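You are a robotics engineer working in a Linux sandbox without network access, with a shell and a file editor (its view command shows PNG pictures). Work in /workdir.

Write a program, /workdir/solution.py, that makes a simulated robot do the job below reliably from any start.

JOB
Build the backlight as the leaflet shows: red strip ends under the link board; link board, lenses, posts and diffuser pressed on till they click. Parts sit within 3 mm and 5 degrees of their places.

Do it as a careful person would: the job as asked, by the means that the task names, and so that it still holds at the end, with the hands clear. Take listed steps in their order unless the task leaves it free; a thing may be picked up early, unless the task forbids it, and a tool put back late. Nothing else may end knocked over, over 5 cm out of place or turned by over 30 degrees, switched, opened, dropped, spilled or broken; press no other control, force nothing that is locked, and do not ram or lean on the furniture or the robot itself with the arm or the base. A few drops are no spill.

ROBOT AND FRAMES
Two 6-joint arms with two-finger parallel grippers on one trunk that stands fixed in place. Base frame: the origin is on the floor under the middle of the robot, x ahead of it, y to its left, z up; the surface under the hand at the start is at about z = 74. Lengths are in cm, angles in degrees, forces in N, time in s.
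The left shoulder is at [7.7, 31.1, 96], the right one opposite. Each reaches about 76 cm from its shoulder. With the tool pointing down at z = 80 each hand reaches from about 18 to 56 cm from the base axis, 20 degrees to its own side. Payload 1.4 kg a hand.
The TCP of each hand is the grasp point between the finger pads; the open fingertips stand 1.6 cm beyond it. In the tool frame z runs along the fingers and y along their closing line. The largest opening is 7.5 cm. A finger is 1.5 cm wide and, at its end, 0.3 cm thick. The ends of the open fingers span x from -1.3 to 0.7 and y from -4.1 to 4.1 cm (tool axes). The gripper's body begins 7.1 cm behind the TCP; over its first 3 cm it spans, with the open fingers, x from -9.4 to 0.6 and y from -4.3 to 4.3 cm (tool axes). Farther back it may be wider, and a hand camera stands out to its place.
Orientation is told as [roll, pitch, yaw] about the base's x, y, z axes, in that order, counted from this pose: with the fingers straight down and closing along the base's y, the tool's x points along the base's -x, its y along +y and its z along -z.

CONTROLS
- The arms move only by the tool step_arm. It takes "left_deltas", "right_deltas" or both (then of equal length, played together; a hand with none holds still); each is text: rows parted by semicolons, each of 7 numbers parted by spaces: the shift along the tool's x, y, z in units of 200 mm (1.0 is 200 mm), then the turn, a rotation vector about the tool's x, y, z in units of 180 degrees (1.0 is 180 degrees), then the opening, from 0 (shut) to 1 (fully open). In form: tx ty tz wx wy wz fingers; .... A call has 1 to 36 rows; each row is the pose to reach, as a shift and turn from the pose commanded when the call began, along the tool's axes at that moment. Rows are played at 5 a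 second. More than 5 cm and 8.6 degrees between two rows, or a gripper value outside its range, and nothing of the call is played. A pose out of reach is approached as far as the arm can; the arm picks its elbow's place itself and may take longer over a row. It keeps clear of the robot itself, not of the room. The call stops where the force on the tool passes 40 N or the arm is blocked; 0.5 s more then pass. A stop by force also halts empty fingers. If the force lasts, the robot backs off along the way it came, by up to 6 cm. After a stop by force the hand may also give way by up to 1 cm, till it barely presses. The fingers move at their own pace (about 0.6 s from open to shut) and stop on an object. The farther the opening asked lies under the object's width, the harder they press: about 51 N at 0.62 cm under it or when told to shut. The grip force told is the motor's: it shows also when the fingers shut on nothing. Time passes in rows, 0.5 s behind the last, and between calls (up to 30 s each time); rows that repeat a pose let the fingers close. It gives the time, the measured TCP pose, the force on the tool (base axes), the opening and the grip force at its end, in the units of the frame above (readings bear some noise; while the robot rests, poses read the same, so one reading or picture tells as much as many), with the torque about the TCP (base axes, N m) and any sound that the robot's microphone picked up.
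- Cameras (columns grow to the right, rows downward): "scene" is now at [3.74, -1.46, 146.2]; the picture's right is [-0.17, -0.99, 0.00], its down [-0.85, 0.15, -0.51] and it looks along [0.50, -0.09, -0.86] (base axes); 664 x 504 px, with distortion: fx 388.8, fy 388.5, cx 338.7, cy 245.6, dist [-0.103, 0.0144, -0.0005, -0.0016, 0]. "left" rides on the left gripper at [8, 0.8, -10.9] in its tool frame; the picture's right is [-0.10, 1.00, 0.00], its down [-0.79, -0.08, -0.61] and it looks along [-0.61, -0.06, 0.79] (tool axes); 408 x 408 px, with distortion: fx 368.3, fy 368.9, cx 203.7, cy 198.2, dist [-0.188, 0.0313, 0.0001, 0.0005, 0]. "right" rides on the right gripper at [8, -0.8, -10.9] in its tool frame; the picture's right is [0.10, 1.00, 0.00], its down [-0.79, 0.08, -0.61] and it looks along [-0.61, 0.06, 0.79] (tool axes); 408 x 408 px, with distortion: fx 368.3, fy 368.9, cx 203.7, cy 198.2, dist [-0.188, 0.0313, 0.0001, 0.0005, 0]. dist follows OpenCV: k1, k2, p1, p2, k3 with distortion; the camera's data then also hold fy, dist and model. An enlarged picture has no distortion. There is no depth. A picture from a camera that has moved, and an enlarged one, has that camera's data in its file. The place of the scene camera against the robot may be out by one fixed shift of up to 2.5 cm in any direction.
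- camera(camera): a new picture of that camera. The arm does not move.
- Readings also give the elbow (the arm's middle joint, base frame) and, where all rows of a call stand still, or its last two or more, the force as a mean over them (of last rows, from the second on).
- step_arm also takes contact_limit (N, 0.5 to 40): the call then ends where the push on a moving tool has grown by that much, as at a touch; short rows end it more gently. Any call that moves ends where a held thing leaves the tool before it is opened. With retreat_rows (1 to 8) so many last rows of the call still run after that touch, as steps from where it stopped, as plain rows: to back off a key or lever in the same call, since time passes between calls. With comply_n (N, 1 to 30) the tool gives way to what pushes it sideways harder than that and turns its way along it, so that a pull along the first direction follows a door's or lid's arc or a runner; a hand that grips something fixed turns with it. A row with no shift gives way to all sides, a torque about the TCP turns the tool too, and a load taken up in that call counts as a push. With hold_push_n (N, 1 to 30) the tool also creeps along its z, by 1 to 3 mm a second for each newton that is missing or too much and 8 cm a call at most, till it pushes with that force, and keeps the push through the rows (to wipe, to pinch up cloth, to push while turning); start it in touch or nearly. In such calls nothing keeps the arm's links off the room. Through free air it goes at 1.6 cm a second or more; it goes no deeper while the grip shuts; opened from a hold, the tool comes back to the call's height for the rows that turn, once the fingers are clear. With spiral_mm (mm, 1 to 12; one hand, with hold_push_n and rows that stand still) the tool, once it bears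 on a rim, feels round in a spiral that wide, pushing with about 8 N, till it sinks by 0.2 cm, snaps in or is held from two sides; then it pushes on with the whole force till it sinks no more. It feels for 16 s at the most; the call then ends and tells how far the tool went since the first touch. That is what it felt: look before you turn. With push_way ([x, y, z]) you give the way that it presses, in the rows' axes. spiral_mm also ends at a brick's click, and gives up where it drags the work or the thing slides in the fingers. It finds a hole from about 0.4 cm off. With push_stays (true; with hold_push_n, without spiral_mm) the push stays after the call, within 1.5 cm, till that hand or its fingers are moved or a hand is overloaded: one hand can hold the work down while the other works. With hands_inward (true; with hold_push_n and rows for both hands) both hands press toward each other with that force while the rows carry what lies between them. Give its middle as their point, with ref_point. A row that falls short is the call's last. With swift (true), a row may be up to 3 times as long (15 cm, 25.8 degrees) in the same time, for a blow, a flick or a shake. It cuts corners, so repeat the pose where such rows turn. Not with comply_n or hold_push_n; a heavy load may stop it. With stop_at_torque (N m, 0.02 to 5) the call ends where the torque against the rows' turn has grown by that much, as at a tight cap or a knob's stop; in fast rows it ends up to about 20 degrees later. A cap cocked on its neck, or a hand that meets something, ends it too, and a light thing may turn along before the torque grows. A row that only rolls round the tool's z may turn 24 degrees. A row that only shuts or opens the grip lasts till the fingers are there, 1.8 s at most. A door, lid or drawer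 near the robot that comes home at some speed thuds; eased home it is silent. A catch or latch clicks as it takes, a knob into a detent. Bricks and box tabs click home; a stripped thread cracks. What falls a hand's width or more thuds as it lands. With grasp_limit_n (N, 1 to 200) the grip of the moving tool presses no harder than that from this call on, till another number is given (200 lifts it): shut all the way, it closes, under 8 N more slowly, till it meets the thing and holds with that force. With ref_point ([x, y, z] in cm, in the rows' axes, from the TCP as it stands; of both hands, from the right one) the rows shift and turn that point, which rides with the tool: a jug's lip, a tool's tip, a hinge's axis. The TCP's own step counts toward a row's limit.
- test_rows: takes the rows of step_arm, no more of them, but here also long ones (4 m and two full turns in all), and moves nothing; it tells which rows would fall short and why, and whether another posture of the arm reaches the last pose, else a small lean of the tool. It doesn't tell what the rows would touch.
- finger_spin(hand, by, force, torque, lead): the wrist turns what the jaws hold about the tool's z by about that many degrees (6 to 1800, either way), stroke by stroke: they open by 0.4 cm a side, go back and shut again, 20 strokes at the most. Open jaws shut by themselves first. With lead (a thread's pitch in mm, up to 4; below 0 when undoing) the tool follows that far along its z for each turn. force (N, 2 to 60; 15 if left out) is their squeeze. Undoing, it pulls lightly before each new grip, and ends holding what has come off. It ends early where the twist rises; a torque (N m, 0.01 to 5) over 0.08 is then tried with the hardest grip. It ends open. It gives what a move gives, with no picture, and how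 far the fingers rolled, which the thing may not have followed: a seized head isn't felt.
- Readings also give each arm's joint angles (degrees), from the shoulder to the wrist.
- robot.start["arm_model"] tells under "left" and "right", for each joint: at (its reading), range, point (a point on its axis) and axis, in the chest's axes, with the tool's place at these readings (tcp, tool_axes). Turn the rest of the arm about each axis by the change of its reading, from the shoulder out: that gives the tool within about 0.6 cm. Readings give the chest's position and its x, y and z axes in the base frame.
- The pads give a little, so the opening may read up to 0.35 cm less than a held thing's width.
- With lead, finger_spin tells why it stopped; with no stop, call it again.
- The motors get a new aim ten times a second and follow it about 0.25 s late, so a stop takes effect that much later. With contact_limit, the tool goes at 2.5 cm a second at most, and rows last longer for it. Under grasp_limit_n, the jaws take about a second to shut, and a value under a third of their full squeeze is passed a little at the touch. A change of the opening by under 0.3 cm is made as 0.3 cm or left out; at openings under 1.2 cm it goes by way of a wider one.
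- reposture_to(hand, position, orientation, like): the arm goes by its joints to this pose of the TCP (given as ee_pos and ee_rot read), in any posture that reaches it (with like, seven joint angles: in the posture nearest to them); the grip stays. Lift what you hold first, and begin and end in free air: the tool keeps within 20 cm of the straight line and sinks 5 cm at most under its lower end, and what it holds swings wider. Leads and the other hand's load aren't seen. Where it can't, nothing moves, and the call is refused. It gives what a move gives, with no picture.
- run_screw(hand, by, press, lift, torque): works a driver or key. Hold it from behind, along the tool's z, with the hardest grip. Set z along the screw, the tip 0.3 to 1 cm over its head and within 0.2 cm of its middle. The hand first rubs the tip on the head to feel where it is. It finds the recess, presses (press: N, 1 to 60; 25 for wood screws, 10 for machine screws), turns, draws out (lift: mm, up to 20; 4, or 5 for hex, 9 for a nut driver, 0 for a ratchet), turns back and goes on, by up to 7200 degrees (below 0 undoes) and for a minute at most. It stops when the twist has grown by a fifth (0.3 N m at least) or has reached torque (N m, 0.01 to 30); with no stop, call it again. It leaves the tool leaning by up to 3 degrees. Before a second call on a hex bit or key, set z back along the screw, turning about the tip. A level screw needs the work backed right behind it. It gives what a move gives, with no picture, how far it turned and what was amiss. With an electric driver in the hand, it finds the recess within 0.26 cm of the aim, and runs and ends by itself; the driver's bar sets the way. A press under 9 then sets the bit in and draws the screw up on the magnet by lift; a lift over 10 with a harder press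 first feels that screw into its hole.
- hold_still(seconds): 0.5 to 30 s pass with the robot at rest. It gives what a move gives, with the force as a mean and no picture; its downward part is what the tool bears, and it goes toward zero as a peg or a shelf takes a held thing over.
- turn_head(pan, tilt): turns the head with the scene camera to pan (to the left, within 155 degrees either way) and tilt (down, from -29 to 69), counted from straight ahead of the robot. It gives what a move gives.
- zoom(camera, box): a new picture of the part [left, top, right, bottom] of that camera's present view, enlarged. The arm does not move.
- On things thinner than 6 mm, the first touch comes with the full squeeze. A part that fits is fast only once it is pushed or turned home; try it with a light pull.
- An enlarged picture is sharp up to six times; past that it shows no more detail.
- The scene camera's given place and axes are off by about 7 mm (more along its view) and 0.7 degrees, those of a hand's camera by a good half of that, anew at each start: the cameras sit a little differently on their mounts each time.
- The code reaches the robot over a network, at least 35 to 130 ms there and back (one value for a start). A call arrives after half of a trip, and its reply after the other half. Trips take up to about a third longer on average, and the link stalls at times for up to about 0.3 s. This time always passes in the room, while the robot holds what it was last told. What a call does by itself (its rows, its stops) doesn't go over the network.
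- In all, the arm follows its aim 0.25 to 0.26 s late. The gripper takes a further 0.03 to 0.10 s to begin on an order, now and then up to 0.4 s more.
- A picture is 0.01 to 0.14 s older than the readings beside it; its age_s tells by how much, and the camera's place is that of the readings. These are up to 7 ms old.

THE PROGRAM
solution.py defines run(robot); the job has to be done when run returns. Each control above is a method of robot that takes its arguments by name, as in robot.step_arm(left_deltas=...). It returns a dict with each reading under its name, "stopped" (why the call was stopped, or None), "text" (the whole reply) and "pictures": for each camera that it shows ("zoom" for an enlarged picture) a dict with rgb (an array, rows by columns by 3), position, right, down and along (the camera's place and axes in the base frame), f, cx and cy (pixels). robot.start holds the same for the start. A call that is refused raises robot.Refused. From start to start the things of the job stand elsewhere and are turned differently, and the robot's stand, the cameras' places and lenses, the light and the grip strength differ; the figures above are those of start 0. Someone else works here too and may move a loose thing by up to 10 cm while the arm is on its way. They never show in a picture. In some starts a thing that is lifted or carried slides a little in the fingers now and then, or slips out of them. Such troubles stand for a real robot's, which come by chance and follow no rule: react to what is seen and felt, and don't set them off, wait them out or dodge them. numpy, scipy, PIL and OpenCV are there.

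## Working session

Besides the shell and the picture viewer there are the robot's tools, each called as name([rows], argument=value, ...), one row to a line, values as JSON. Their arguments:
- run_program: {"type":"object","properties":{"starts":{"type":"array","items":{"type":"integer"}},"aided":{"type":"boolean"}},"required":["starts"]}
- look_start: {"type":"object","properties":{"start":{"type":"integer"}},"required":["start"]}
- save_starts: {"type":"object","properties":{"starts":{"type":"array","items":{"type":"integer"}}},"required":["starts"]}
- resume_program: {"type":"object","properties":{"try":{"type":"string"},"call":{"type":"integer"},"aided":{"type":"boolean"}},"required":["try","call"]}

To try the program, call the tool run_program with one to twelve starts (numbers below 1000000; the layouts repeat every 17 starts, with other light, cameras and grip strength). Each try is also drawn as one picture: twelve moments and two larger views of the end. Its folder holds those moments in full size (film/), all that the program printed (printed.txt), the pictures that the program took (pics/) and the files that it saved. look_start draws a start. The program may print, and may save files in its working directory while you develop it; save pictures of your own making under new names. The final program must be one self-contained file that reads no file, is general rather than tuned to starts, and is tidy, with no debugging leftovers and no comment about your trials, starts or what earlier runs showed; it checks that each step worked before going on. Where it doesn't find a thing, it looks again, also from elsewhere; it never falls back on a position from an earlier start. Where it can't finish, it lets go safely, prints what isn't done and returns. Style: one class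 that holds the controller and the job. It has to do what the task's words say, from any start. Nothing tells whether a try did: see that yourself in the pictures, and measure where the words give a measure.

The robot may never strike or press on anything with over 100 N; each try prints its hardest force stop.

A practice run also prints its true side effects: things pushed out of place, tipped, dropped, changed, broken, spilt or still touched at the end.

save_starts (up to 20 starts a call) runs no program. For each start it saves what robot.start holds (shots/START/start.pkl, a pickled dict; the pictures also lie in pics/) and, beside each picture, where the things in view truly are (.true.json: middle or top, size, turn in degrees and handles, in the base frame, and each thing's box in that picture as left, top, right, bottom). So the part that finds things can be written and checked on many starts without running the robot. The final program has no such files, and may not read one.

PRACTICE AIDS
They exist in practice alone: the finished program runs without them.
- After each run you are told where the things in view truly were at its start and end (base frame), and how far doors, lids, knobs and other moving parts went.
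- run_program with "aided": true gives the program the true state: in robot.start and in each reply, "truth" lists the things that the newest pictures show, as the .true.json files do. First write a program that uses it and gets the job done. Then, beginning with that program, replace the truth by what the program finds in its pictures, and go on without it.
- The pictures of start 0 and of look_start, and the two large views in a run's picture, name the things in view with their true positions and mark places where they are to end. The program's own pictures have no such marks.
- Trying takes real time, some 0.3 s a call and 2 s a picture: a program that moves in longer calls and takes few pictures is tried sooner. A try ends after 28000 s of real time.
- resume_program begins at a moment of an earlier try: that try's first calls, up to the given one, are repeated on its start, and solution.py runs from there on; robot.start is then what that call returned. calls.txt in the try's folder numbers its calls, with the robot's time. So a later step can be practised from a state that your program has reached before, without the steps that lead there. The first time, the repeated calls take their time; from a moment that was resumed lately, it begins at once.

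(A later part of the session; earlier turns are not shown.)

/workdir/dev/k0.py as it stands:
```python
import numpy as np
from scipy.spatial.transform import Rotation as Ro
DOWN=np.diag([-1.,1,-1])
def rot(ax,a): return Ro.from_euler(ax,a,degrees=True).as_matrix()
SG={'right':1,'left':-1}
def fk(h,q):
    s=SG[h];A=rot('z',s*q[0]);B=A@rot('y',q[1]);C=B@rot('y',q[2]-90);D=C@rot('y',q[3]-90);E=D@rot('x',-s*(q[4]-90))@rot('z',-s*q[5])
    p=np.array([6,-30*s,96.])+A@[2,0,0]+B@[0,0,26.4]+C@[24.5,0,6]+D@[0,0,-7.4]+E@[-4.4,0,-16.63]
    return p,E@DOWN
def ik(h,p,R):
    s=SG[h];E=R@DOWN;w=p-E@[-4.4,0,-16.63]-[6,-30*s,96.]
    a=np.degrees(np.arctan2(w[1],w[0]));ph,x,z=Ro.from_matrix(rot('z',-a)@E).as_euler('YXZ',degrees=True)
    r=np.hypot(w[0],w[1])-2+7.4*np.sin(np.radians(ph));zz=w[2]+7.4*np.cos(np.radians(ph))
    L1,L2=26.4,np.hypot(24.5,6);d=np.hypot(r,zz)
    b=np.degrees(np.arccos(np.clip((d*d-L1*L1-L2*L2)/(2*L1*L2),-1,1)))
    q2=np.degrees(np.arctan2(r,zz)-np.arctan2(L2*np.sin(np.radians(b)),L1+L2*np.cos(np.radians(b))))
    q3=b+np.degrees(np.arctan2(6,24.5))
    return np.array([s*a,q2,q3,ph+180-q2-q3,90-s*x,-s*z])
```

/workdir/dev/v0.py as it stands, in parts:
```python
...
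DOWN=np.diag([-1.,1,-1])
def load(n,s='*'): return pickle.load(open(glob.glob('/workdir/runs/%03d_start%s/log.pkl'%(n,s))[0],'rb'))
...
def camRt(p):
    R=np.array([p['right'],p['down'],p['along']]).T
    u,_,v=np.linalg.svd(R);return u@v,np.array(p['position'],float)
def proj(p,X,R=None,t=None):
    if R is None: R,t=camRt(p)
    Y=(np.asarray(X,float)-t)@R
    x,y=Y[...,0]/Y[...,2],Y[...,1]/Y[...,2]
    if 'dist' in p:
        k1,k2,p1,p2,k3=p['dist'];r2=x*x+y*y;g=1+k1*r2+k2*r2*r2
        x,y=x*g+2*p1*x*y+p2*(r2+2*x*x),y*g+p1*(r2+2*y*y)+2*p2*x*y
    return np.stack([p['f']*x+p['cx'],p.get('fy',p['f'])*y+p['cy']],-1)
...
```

View /tmp/b.png

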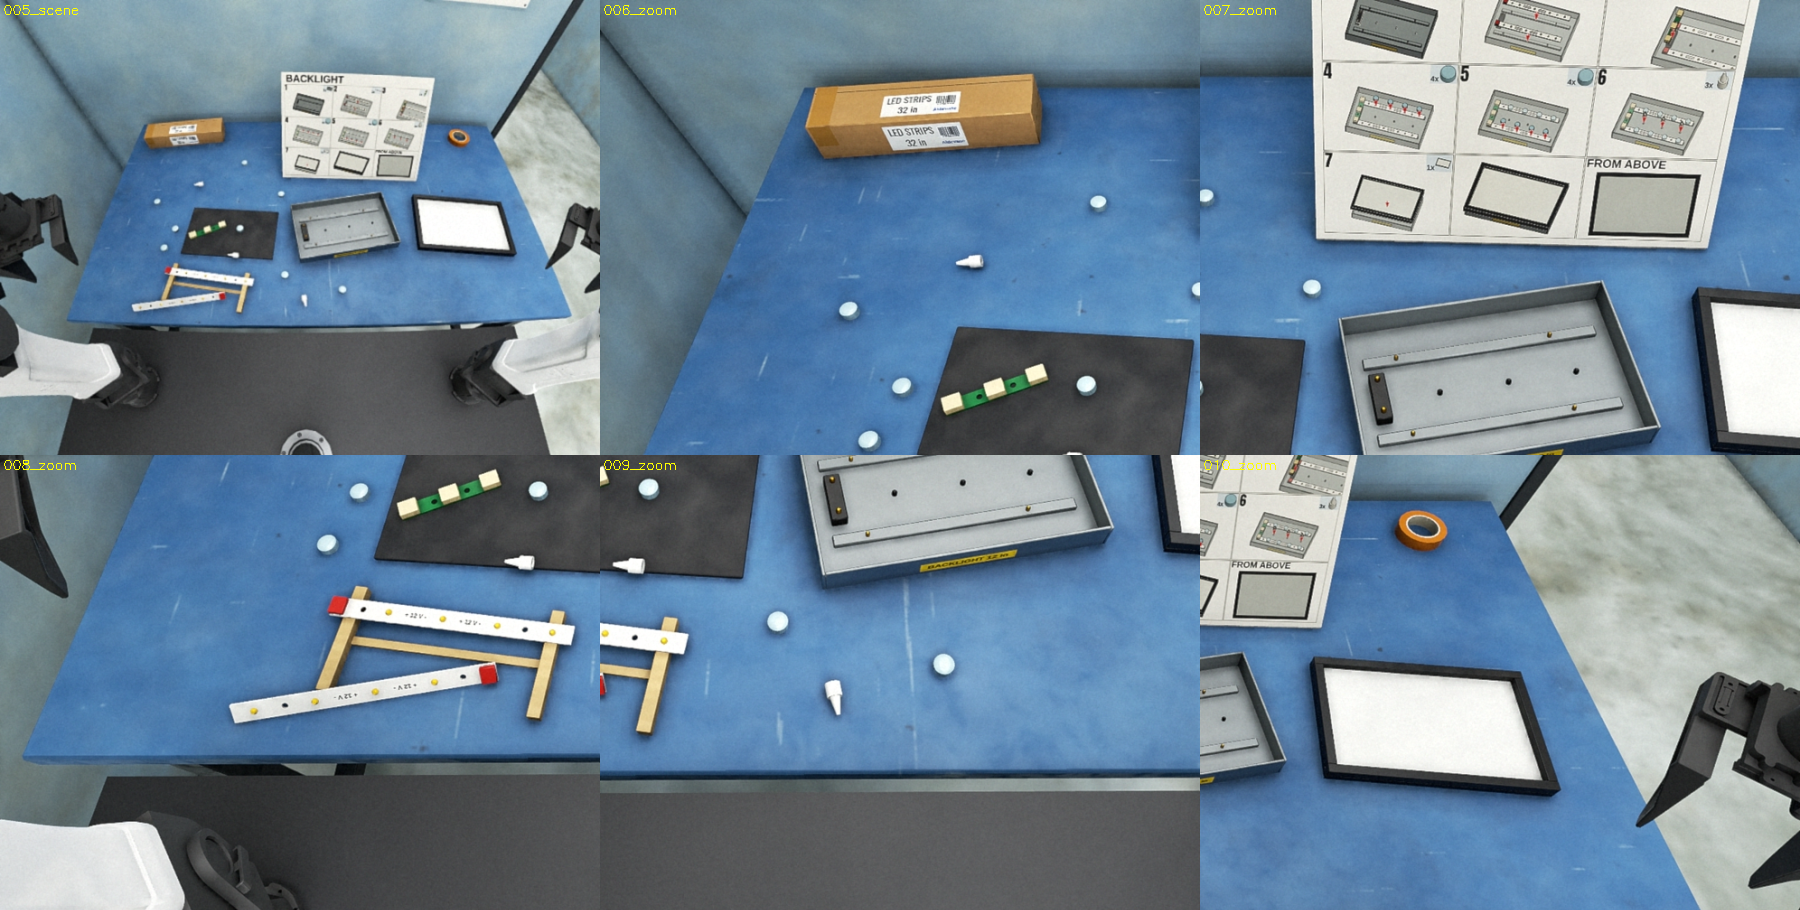

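View /tmp/a.png

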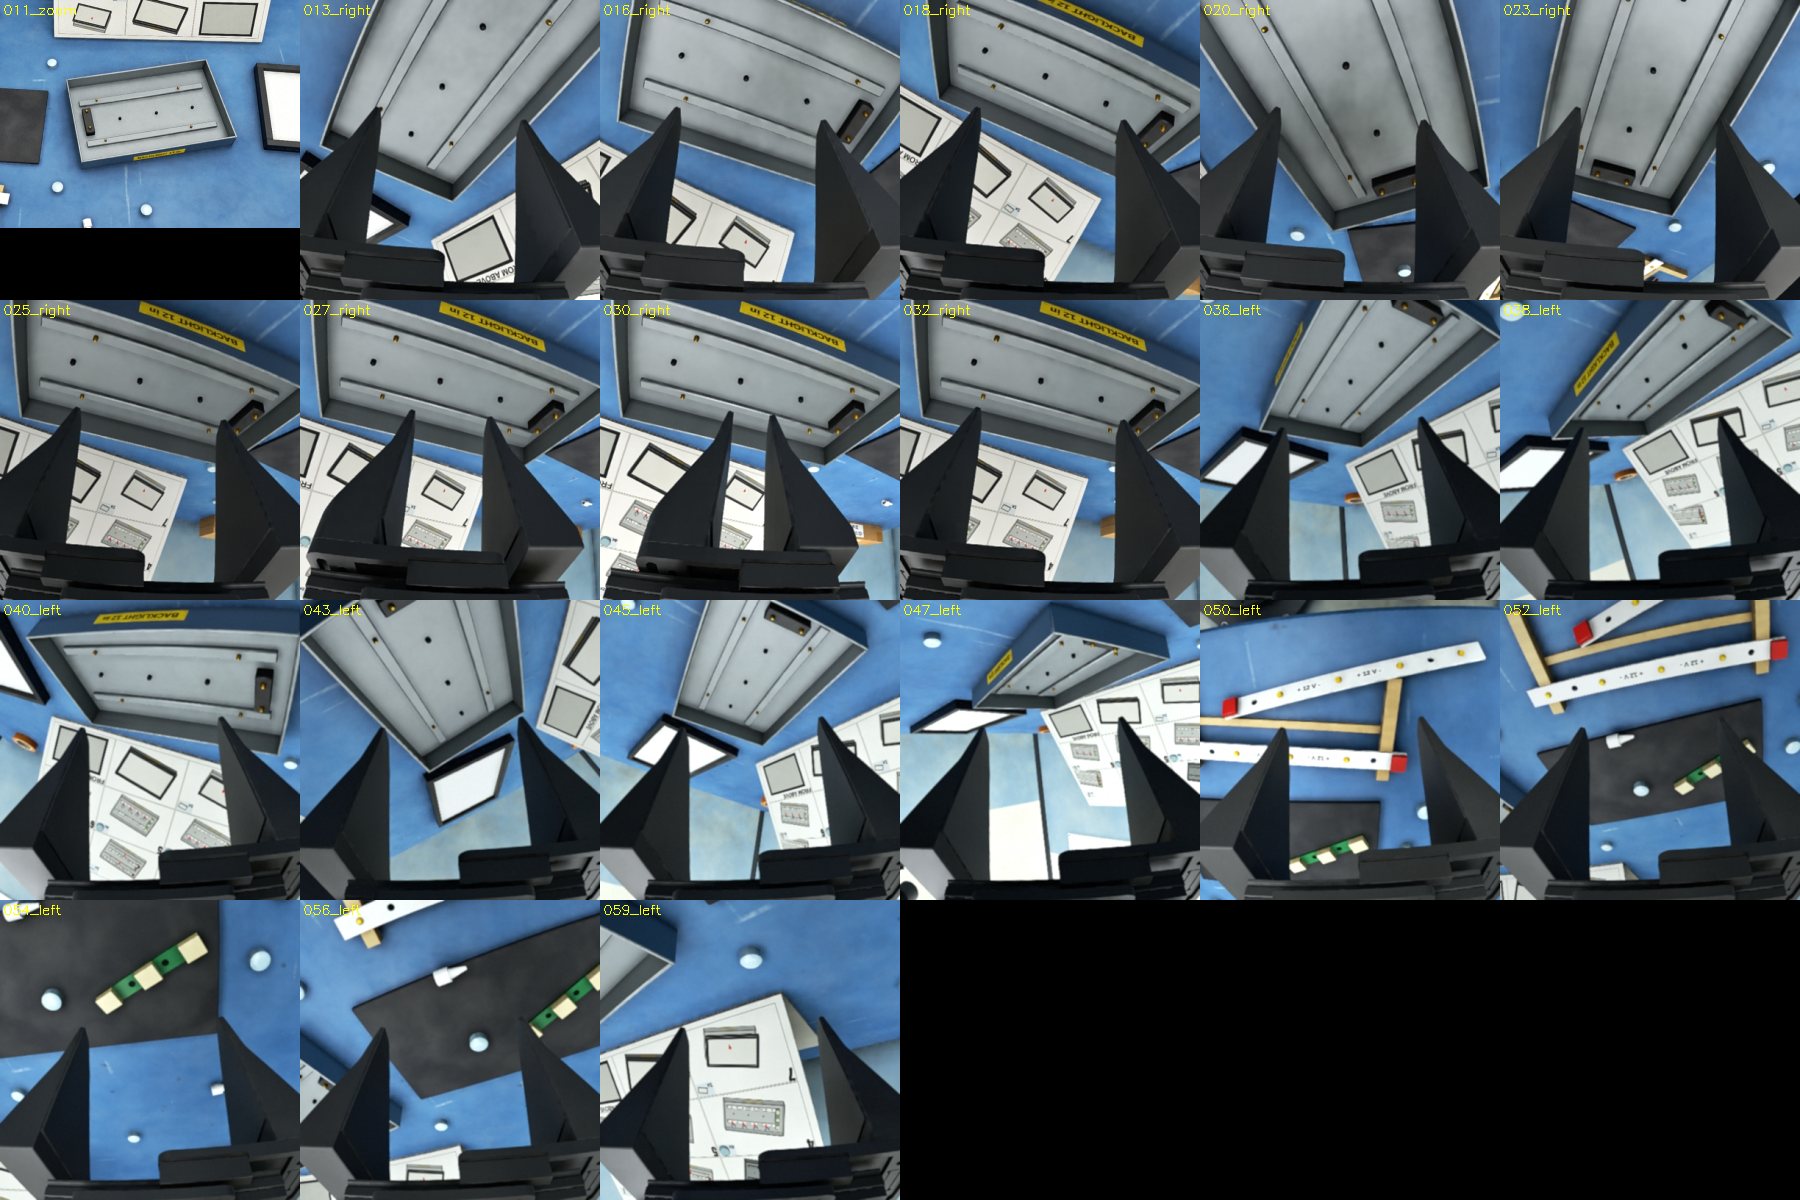

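```bash
cd /workdir
cd dev; cat > a5.py <<'E'
from v0 import *
from k0 import *
import itertools
np.set_printoptions(precision=2)
M=np.array([[-8.4,-4.34,1.],[-8.4,4.34,1],[7.6,-4.34,1],[7.6,4.34,1],[-10.77,-1.76,1.8],[-10.77,1.76,1.8],[-4.79,0,.35],[2.22,0,.35],[9.24,0,.35]])+[0,0,0];kind=np.array([0]*6+[1]*3)
def blobs(rgb):
    f=cv2.GaussianBlur(rgb.astype(np.float32),(0,0),.7);out=[]
    yel=(f[...,0]-f[...,2])/(f.sum(2)/3+20)
    n,lab,st,ce=cv2.connectedComponentsWithStats((yel>0.3).astype(np.uint8))
    for i in range(1,n):
        if 8<st[i,4]<300 and max(st[i,2:4])<2.2*min(st[i,2:4]): out.append((*ce[i],0))
    g=f.mean(2);bg=cv2.morphologyEx(g,cv2.MORPH_CLOSE,np.ones((17,17),np.uint8))
    n,lab,st,ce=cv2.connectedComponentsWithStats((g<0.55*bg).astype(np.uint8))
    for i in range(1,n):
        if 8<st[i,4]<300 and max(st[i,2:4])<2.2*min(st[i,2:4]) and st[i,4]>.55*st[i,2]*st[i,3] and yel[lab==i].mean()<.12: out.append((*ce[i],1))
    return np.array(out).reshape(-1,3)
def match(p,c0,yaw):
    W=M@rot('z',yaw).T+c0;B=blobs(p['rgb']);U=proj(p,W);best=None
    Uc=U@[1,1j];Bc=B[:,:2]@[1,1j]
    cand=[(i,j) for i in range(9) for j in range(len(B)) if kind[i]==B[j,2] and abs(Uc[i]-Bc[j])<90]
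    for (i,j),(k,l) in itertools.combinations(cand,2):
        if i==k or j==l: continue
        a=(Bc[l]-Bc[j])/(Uc[k]-Uc[i])
        if abs(a-1)>.2: continue
        D=abs(((Uc-Uc[i])*a+Bc[j])[:,None]-Bc)+1e3*(kind[:,None]!=B[None,:,2]);m=D.min(1)<7;sc=m.sum()-D.min(1)[m].sum()/20
        if best is None or sc>best[0]: best=(sc,np.where(m)[0],B[D.argmin(1)[m],:2])
    return best
DATA=[]
for s in [1,7,8,12,16]:
    st,log=load(8,s);last=st;V=[]
    for name,k,r in log:
        if 'left_ee_pos' in r: last=r
        if name=='camera' and k['camera']!='scene':
            h=k['camera'];p=r['pictures'][h];T=r['truth'];T=T['things'] if isinstance(T,dict) else T
            pan=[t for t in T if t['name']=='backlight pan']
            if not pan: continue
            c0=np.array([*pan[0]['centre'][:2],74]);b=match(p,c0,pan[0]['yaw'])
            if b and len(b[1])>=5:
                q=ik(h,np.array(last[h+'_ee_pos']),Ro.from_euler('xyz',last[h+'_ee_rot'],degrees=True).as_matrix()@DOWN)
                V.append((h,{a:v for a,v in p.items() if a!='rgb'},q,c0,pan[0]['yaw'],b[1],b[2]))
    DATA.append(V)
    for h,p,q,c0,yaw,idx,uv in V:
        W=M[idx]@rot('z',yaw).T+c0;R0,t0=camRt(p)
        cam=lambda y:(Ro.from_rotvec(y[3:]).as_matrix()@R0,t0+y[:3])
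        z=least_squares(lambda y:(proj(p,W,*cam(y))-uv).ravel(),np.zeros(6));R,t=cam(z.x);tcp=fk(h,q)[0]
        print(s,h[0],len(idx),'%.2f'%abs(z.fun).max(),R@R0.T@(tcp-t0)+t-tcp,np.degrees(z.x[3:]),q.round())
pickle.dump((M,DATA),open('/tmp/a5.pkl','wb'))
E
python3 a5.py
```

```text
1 r 6 0.24 [ 0.24 -0.27  0.79] [ 0.39 -0.35 -0.17] [32. 49. 58. 73. 89. 78.]
1 r 8 0.22 [ 0.2  -0.6   0.79] [ 1.24  0.12 -0.44] [33. 52. 49. 79. 90. -0.]
1 r 9 0.27 [-0.36 -0.53  0.57] [0.44 0.7  0.21] [ 45.  24. 102.  38. 108.  11.]
1 r 8 0.20 [ 0.17 -0.28  0.63] [ 0.04  0.41 -0.2 ] [ 36.  57.  51.  71.  90. -42.]
1 r 6 0.60 [ 0.32 -0.18  0.83] [-0.8   0.76 -0.06] [ 36.  50.  57.  73.  90. -88.]
1 r 9 0.23 [-0.4  -0.72  0.73] [0.54 0.54 0.64] [ 33.  16. 114.  25.  90.  -1.]
1 r 9 0.23 [-0.38 -0.74  0.72] [0.64 0.59 0.64] [ 33.  15. 115.  25.  90.  -0.]
1 r 8 0.24 [-0.38 -0.73  0.71] [0.56 0.53 0.55] [ 33.  15. 115.  25.  90.  -0.]
1 r 9 0.34 [-0.38 -0.73  0.72] [0.53 0.52 0.57] [ 33.  15. 115.  25.  90.  -0.]
1 l 7 0.20 [-0.14  0.84  0.66] [-0.06 -1.24 -0.18] [ 40.  16. 107.  32.  89.  -0.]
1 l 7 0.36 [-0.54  0.75  0.52] [ 0.31 -0.95 -0.23] [ 56.  13. 123.  14. 113.  13.]
1 l 8 1.39 [-0.94  0.48  0.55] [ 1.1  -1.32 -0.22] [ 40.  15. 116.  19.  90.  49.]
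1 l 7 0.40 [0.15 0.71 0.85] [-0.64 -1.27 -0.14] [ 41.  16. 114.  20.  90. -50.]
1 l 6 0.38 [-0.07  0.87  0.63] [-0.11 -1.96 -0.22] [ 24.  19.  94.  53.  70. -18.]
1 l 7 0.25 [-0.67  1.27  0.58] [ 0.14 -1.39 -0.25] [ 38. -21. 157.  -1.  88.  -2.]
7 r 5 0.11 [ 0.25 -0.48 -0.02] [-3.42  0.01 -0.11] [23. 44. 67. 69. 89. 77.]
7 r 8 0.23 [ 0.12 -0.76  0.26] [-2.79 -0.84 -0.28] [25. 46. 60. 74. 90. -0.]
7 r 8 0.37 [-0.11 -0.88  0.15] [-2.39 -1.22 -0.67] [ 38.  21. 106.  37. 109.  12.]
7 r 6 0.67 [ 0.25 -0.57  0.36] [-2.99 -0.56  0.06] [ 28.  52.  62.  67.  90. -42.]
7 r 7 0.36 [ 0.25 -0.54  0.32] [-2.87 -0.69  0.08] [ 28.  45.  66.  69.  90. -88.]
7 r 9 0.22 [-0.28 -0.81 -0.1 ] [-2.36 -0.38 -0.8 ] [ 25.  11. 120.  24.  90.  -0.]
7 r 9 0.24 [-0.27 -0.81 -0.1 ] [-2.36 -0.42 -0.87] [ 25.  11. 120.  24.  90.  -0.]
7 r 9 0.30 [-0.23 -0.81 -0.09] [-2.4  -0.26 -0.83] [ 25.  11. 120.  24.  90.  -0.]
7 r 9 0.34 [-0.31 -0.81 -0.07] [-2.46 -0.43 -0.97] [ 25.  11. 120.  24.  90.  -0.]
7 l 7 0.09 [-1.19 -0.08  0.67] [-0.56 -3.32 -1.27] [44. 29. 89. 37. 89. -1.]
7 l 8 0.47 [-1.64 -0.3   0.51] [-0.51 -2.54 -1.13] [ 58.  23. 108.  18. 112.  11.]
7 l 8 0.31 [-1.87 -0.9   0.69] [-0.38 -3.57 -1.31] [ 45.  27. 100.  24.  90.  49.]
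7 l 5 0.31 [-0.42  0.23  1.08] [-0.54 -3.41 -1.18] [ 45.  28.  98.  25.  90. -50.]
7 l 6 0.31 [-0.89  0.34  0.65] [-0.4  -3.96 -1.51] [ 30.  31.  75.  58.  71. -15.]
7 l 7 3.04 [-1.85  0.31  0.29] [ 0.   -5.16 -0.94] [ 43.  -5. 146.  -6.  89.  -1.]
8 r 9 0.28 [0.22 0.47 0.91] [ 0.96 -1.53 -1.39] [11. 35. 82. 63. 90. 78.]
8 r 6 0.23 [-0.22  0.2   0.74] [ 1.48 -1.34 -1.67] [13. 37. 75. 68. 90. -0.]
8 r 6 0.17 [-0.68  0.53  0.63] [ 1.89 -0.91 -0.89] [ 27.  14. 115.  35. 109.  13.]
8 r 6 0.14 [-0.3   0.04  0.57] [ 1.16 -1.02 -1.48] [ 17.  43.  78.  60.  90. -42.]
8 r 8 0.25 [-0.08 -0.28  0.73] [ 1.38 -0.93 -1.48] [ 16.  36.  81.  63.  90. -87.]
8 r 8 2.27 [-0.95  0.14  0.65] [ 2.06 -1.43 -0.43] [ 13.   4. 127.  23.  90.  -0.]
8 r 7 0.38 [-0.78  0.16  0.72] [ 1.99 -0.94 -0.49] [ 13.   4. 128.  23.  90.  -0.]
8 r 6 1.93 [-0.94  0.11  0.68] [ 2.14 -1.44 -0.39] [ 13.   4. 128.  23.  90.  -0.]
8 r 8 2.27 [-0.91  0.19  0.7 ] [ 1.79 -1.33 -0.43] [ 13.   4. 128.  23.  90.  -0.]
8 l 9 0.24 [-0.85 -0.01  0.65] [-2.38 -1.37 -1.29] [51. 45. 62. 48. 89. -0.]
8 l 9 0.46 [-1.26 -0.1   0.49] [-2.23 -0.48 -1.41] [ 62.  37.  87.  24. 110.  10.]
8 l 6 0.23 [-1.1  -0.11  0.86] [-2.53 -1.23 -1.61] [51. 41. 76. 33. 90. 50.]
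8 l 8 0.31 [-0.51  0.13  0.76] [-2.73 -1.82 -1.04] [ 51.  43.  73.  34.  90. -50.]
8 l 6 0.21 [-0.47  0.49  0.63] [-2.79 -2.13 -1.3 ] [ 38.  52.  40.  72.  71. -13.]
8 l 6 0.26 [-1.07  0.41  1.09] [-2.   -1.83 -1.42] [ 50.   9. 132.  -5.  89.  -1.]
12 r 8 0.37 [-0.16 -0.63 -0.27] [-1.97 -1.77 -1.38] [35. 54. 49. 77. 89. 78.]
12 r 8 0.30 [-0.12 -0.66  0.07] [-0.91 -1.56 -1.73] [ 48.  28.  96.  40. 108.  11.]
12 r 5 0.34 [ 0.27 -0.13 -0.15] [-1.8  -1.13 -0.96] [ 39.  66.  35.  79.  90. -42.]
12 r 6 0.21 [ 0.38  0.19 -0.07] [-2.39 -0.6  -1.28] [ 39.  56.  46.  78.  90. -88.]
12 r 5 0.14 [ 0.11 -0.38  0.02] [-1.52 -0.94 -1.54] [ 36.  19. 109.  27.  90.  -0.]
12 r 5 0.29 [ 0.18 -0.46  0.04] [-1.21 -0.55 -1.6 ] [ 36.  19. 110.  27.  90.  -0.]
12 r 5 0.25 [ 0.19 -0.46  0.06] [-1.22 -0.5  -1.56] [ 36.  19. 110.  27.  90.  -0.]
12 r 5 0.28 [ 0.16 -0.44  0.06] [-1.3  -0.62 -1.62] [ 36.  19. 110.  27.  90.  -0.]
12 l 8 0.32 [-0.33  2.11 -0.03] [2.15 2.45 0.71] [ 37.  13. 112.  31.  90.  -1.]
12 l 8 0.54 [-0.29  2.14 -0.39] [2.68 1.91 0.66] [ 54.   9. 127.  14. 113.  14.]
12 l 7 0.24 [-0.75  1.34 -0.3 ] [2.49 3.11 0.48] [ 38.  12. 120.  18.  90.  49.]
12 l 7 0.37 [ 0.31  2.17 -0.24] [1.55 2.56 0.65] [ 38.  13. 119.  19.  90. -50.]
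12 l 5 0.23 [-0.42  1.83  0.52] [1.75 3.18 0.56] [ 20.  15.  98.  52.  70. -18.]
12 l 7 2.05 [-0.3   2.02 -1.63] [1.42 0.98 0.1 ] [ 35. -28. 160.   3.  87.  -2.]
16 r 6 0.42 [ 0.25 -0.07  0.16] [-2.34  3.63 -2.85] [ 16.   3. 126.  51.  90.  76.]
16 r 8 0.36 [-0.75 -0.35  0.47] [-2.01  2.84 -2.72] [ 19.   3. 121.  56.  90.  -1.]
16 r 8 0.64 [-0.33 -0.01  1.05] [-2.29  3.28 -2.09] [  7.  30.  97.  71.  79. -12.]
16 r 7 0.22 [-0.72 -1.04  0.25] [-2.    3.09 -2.66] [ 24.  12. 124.  44.  90. -40.]
16 r 8 0.20 [-0.54 -1.36  0.21] [-2.06  2.91 -2.42] [ 23.   3. 125.  51.  90. -86.]
16 r 7 0.17 [-0.51 -1.34  0.2 ] [-1.98  2.99 -2.32] [ 23.   3. 126.  52.  90. -87.]
16 r 8 0.18 [-0.54 -1.31  0.23] [-2.12  2.93 -2.39] [ 23.   3. 125.  52.  90. -87.]
16 r 8 0.22 [-0.54 -1.31  0.24] [-2.18  2.96 -2.37] [ 23.   3. 125.  52.  90. -87.]
16 l 8 0.36 [-1.66  1.37  0.04] [-1.54  1.32  3.3 ] [64. 27. 92. 36. 89. -0.]
16 l 9 0.43 [-0.68  1.79 -0.1 ] [-1.79  1.51  3.13] [ 64.  27. 100.  24.  90. -50.]
16 l 8 0.24 [-1.3   1.58  0.4 ] [-0.7   1.02  3.1 ] [ 49.  29.  78.  57.  71. -15.]
```

```bash
cd /workdir; ls; ls dev runs; cat dev/k0.py dev/lib1.py dev/v0.py dev/mont.py
```

```text
dev
pics
runs
shots
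solution.py
start0
dev:
a1.py
a2.py
a3.py
a4.py
a5.py
e1.py
e2.py
e3.py
e4.py
k0.py
kin0.py
lib0.py
lib1.py
mont.py
v0.py

runs:
002_start0
003_start0
004_start0
005_start0
006_start0
007_start1
007_start12
007_start16
007_start2
007_start7
007_start8
008_start1
008_start12
008_start16
008_start7
008_start8
import numpy as np
from scipy.spatial.transform import Rotation as Ro
DOWN=np.diag([-1.,1,-1])
def rot(ax,a): return Ro.from_euler(ax,a,degrees=True).as_matrix()
SG={'right':1,'left':-1}
def fk(h,q):
    s=SG[h];A=rot('z',s*q[0]);B=A@rot('y',q[1]);C=B@rot('y',q[2]-90);D=C@rot('y',q[3]-90);E=D@rot('x',-s*(q[4]-90))@rot('z',-s*q[5])
    p=np.array([6,-30*s,96.])+A@[2,0,0]+B@[0,0,26.4]+C@[24.5,0,6]+D@[0,0,-7.4]+E@[-4.4,0,-16.63]
    return p,E@DOWN
def ik(h,p,R):
    s=SG[h];E=R@DOWN;w=p-E@[-4.4,0,-16.63]-[6,-30*s,96.]
    a=np.degrees(np.arctan2(w[1],w[0]));ph,x,z=Ro.from_matrix(rot('z',-a)@E).as_euler('YXZ',degrees=True)
    r=np.hypot(w[0],w[1])-2+7.4*np.sin(np.radians(ph));zz=w[2]+7.4*np.cos(np.radians(ph))
    L1,L2=26.4,np.hypot(24.5,6);d=np.hypot(r,zz)
    b=np.degrees(np.arccos(np.clip((d*d-L1*L1-L2*L2)/(2*L1*L2),-1,1)))
    q2=np.degrees(np.arctan2(r,zz)-np.arctan2(L2*np.sin(np.radians(b)),L1+L2*np.cos(np.radians(b))))
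    q3=b+np.degrees(np.arctan2(6,24.5))
    return np.array([s*a,q2,q3,ph+180-q2-q3,90-s*x,-s*z])
import pickle,time
np.set_printoptions(precision=2,suppress=True,linewidth=160)
def ori(yaw,pitch=0,roll=0):
    return Ro.from_euler('xyz',[roll,pitch,yaw],degrees=True).as_matrix()@DOWN
class Dev:
    def __init__(s,robot):
        s.r=robot; s.last=robot.start; s.open={'left':1.,'right':1.}; s.log=[]
        s.cmd={h:s.pose(h) for h in SG}; s.band=np.array([.18,.7,.55,.33,.28,.4])
    def call(s,name,**k):
        t=time.time();r=getattr(s.r,name)(**k);r['wall']=time.time()-t
        if 'left_ee_pos' in r: s.last=r
        s.log.append((name,k,r))
        return r
    def pose(s,h):
        return np.array(s.last[h+'_ee_pos']),Ro.from_euler('xyz',s.last[h+'_ee_rot'],degrees=True).as_matrix()@DOWN
    def q(s,h): return ik(h,*s.pose(h))
    def c(s,h): return ik(h,*s.cmd[h])
    def play(s,h,poses,**k):
        p,R=s.cmd[h]
        rows=';'.join(' '.join('%.6f'%v for v in [*(R.T@(a-p)/20),*(Ro.from_matrix(R.T@B).as_rotvec()/np.pi),s.open[h]]) for a,B in poses)
        r=s.call('step_arm',**{h+'_deltas':rows},**k); s.cmd[h]=poses[-1]
        if r['stopped']: print('STOP',r['stopped']); s.cmd[h]=s.pose(h)
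        return r
    def goq(s,h,q1,n=None,hold=0,**k):
        q0=s.c(h)
        if n is None:
            for n in range(1,36):
                P=[fk(h,q0+(q1-q0)*i/n) for i in range(n+1)]
                if all(np.linalg.norm(a[0]-b[0])<4.5 and Ro.from_matrix(a[1].T@b[1]).magnitude()<.14 for a,b in zip(P,P[1:])): break
        return s.play(h,[fk(h,q0+(q1-q0)*min(1,(i+1)/n)) for i in range(n+hold)],**k)
    def go(s,h,p,R,**k):
        q1=ik(h,np.array(p,float),R)
        return s.goq(h,q1+s.band*np.clip((q1-s.q(h))/.1,-1,1),**k)
    def fine(s,h,p,R,it=5):
        q1=ik(h,np.array(p,float),R);out=[]
        for i in range(it):
            q=s.q(h);c=s.c(h);d=q1-q;e=c-q
            c=np.where(abs(d)>.04,q1+np.sign(d)*np.maximum(s.band*.8,np.sign(d)*e),c)
            s.goq(h,c,n=1)
            out.append(np.linalg.norm(s.pose(h)[0]-p))
            if out[-1]<.04: break
        return np.array(out)
    def save(s):
        pickle.dump((s.r.start,s.log),open('log.pkl','wb'))

LO=np.array([-148,-88,2,-88,2,-118.]);HI=np.array([173,118,175,88,178,118.])
def aim(h,T,lean,side,spin,dist):
    az=np.degrees(np.arctan2(T[1]+30*SG[h],T[0]-6))
    R=rot('z',az)@rot('y',-lean)@rot('x',side)@rot('z',spin)@DOWN
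    p=np.array(T)-dist*R@[-.41,0.04*SG[h],.91]-R@[8,-.8*SG[h],-10.9]
    q=ik(h,p,R);ok=np.all(q>LO+3) and np.all(q<HI-3) and q[2]>22 and np.linalg.norm(fk(h,q)[0]-p)<.01 and p[0]>24
    return p,R,ok
import numpy as np,cv2,pickle,glob
from scipy.spatial.transform import Rotation as Ro
from scipy.optimize import least_squares
np.set_printoptions(precision=3,suppress=True,linewidth=170)
DOWN=np.diag([-1.,1,-1])
def load(n,s='*'): return pickle.load(open(glob.glob('/workdir/runs/%03d_start%s/log.pkl'%(n,s))[0],'rb'))
def pics(log):
    last=None;out=[]
    for name,k,r in log:
        if 'left_ee_pos' in r: last=r
        for c,p in r['pictures'].items(): out.append((k.get('camera'),p,last))
    return out
def camRt(p):
    R=np.array([p['right'],p['down'],p['along']]).T
    u,_,v=np.linalg.svd(R);return u@v,np.array(p['position'],float)
def proj(p,X,R=None,t=None):
    if R is None: R,t=camRt(p)
    Y=(np.asarray(X,float)-t)@R
    x,y=Y[...,0]/Y[...,2],Y[...,1]/Y[...,2]
    if 'dist' in p:
        k1,k2,p1,p2,k3=p['dist'];r2=x*x+y*y;g=1+k1*r2+k2*r2*r2
        x,y=x*g+2*p1*x*y+p2*(r2+2*x*x),y*g+p1*(r2+2*y*y)+2*p2*x*y
    return np.stack([p['f']*x+p['cx'],p.get('fy',p['f'])*y+p['cy']],-1)
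def ray(p,uv,R=None):
    if R is None: R,t=camRt(p)
    K=np.array([[p['f'],0,p['cx']],[0,p.get('fy',p['f']),p['cy']],[0,0,1]])
    n=cv2.undistortPointsIter(np.asarray(uv,float).reshape(-1,1,2),K,np.array(p.get('dist',np.zeros(5)),float),None,None,(3,30,1e-9)).reshape(-1,2)
    return np.c_[n,np.ones(len(n))]@R.T
def plane(p,uv,z,R=None,t=None):
    if R is None: R,t=camRt(p)
    d=ray(p,uv,R);return t+d*((z-t[2])/d[:,2])[:,None]
def pinblobs(rgb):
    f=rgb.astype(np.float32);out=[]
    yel=(f[...,0]-f[...,2])/(f.sum(2)/3+20)
    n,lab,st,ce=cv2.connectedComponentsWithStats((cv2.GaussianBlur(yel,(0,0),.7)>0.35).astype(np.uint8))
    for i in range(1,n):
        if 12<st[i,4]<600 and max(st[i,2:4])<2*min(st[i,2:4]): out.append((*ce[i],0))
    g=f.mean(2);bg=cv2.medianBlur(rgb,31).astype(np.float32).mean(2)
    n,lab,st,ce=cv2.connectedComponentsWithStats((g<0.6*bg).astype(np.uint8))
    for i in range(1,n):
        if 12<st[i,4]<400 and max(st[i,2:4])<2*min(st[i,2:4]) and st[i,4]>.6*st[i,2]*st[i,3] and yel[lab==i].mean()<.15: out.append((*ce[i],1))
    return np.array(out).reshape(-1,3)
import sys,glob,numpy as np,cv2
def mont(files,out='/tmp/a.png',cols=4,size=None):
    ims=[cv2.imread(f) if isinstance(f,str) else f for f in files]
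    if size: ims=[cv2.resize(i,None,fx=size/max(i.shape[:2]),fy=size/max(i.shape[:2]),interpolation=cv2.INTER_AREA if size<max(i.shape[:2]) else cv2.INTER_CUBIC) for i in ims]
    H=max(i.shape[0] for i in ims);W=max(i.shape[1] for i in ims)
    rows=(len(ims)+cols-1)//cols
    M=np.zeros((rows*H,cols*W,3),np.uint8)
    for k,i in enumerate(ims):
        y,x=k//cols*H,k%cols*W
        M[y:y+i.shape[0],x:x+i.shape[1]]=i
        if isinstance(files[k],str): cv2.putText(M,files[k].split('/')[-1][:-4],(x+3,y+14),0,.45,(0,255,255),1)
    cv2.imwrite(out,M)
if __name__=='__main__':
    a=(sys.argv[1]+':*').split(':');run=glob.glob('/workdir/runs/%03d_start%s'%(int(a[0]),a[1]))[0]
    cols=int(sys.argv[2]);size=int(sys.argv[3])
    fs=[]
    for n in sys.argv[4:]:
        if '-' in n:
            a,b=n.split('-')
            for k in range(int(a),int(b)+1): fs+=sorted(glob.glob(run+'/pics/%03d_*.png'%k))
        else: fs+=sorted(glob.glob(run+'/pics/%03d_*.png'%int(n)))
    mont(fs,cols=cols,size=size or None)
```

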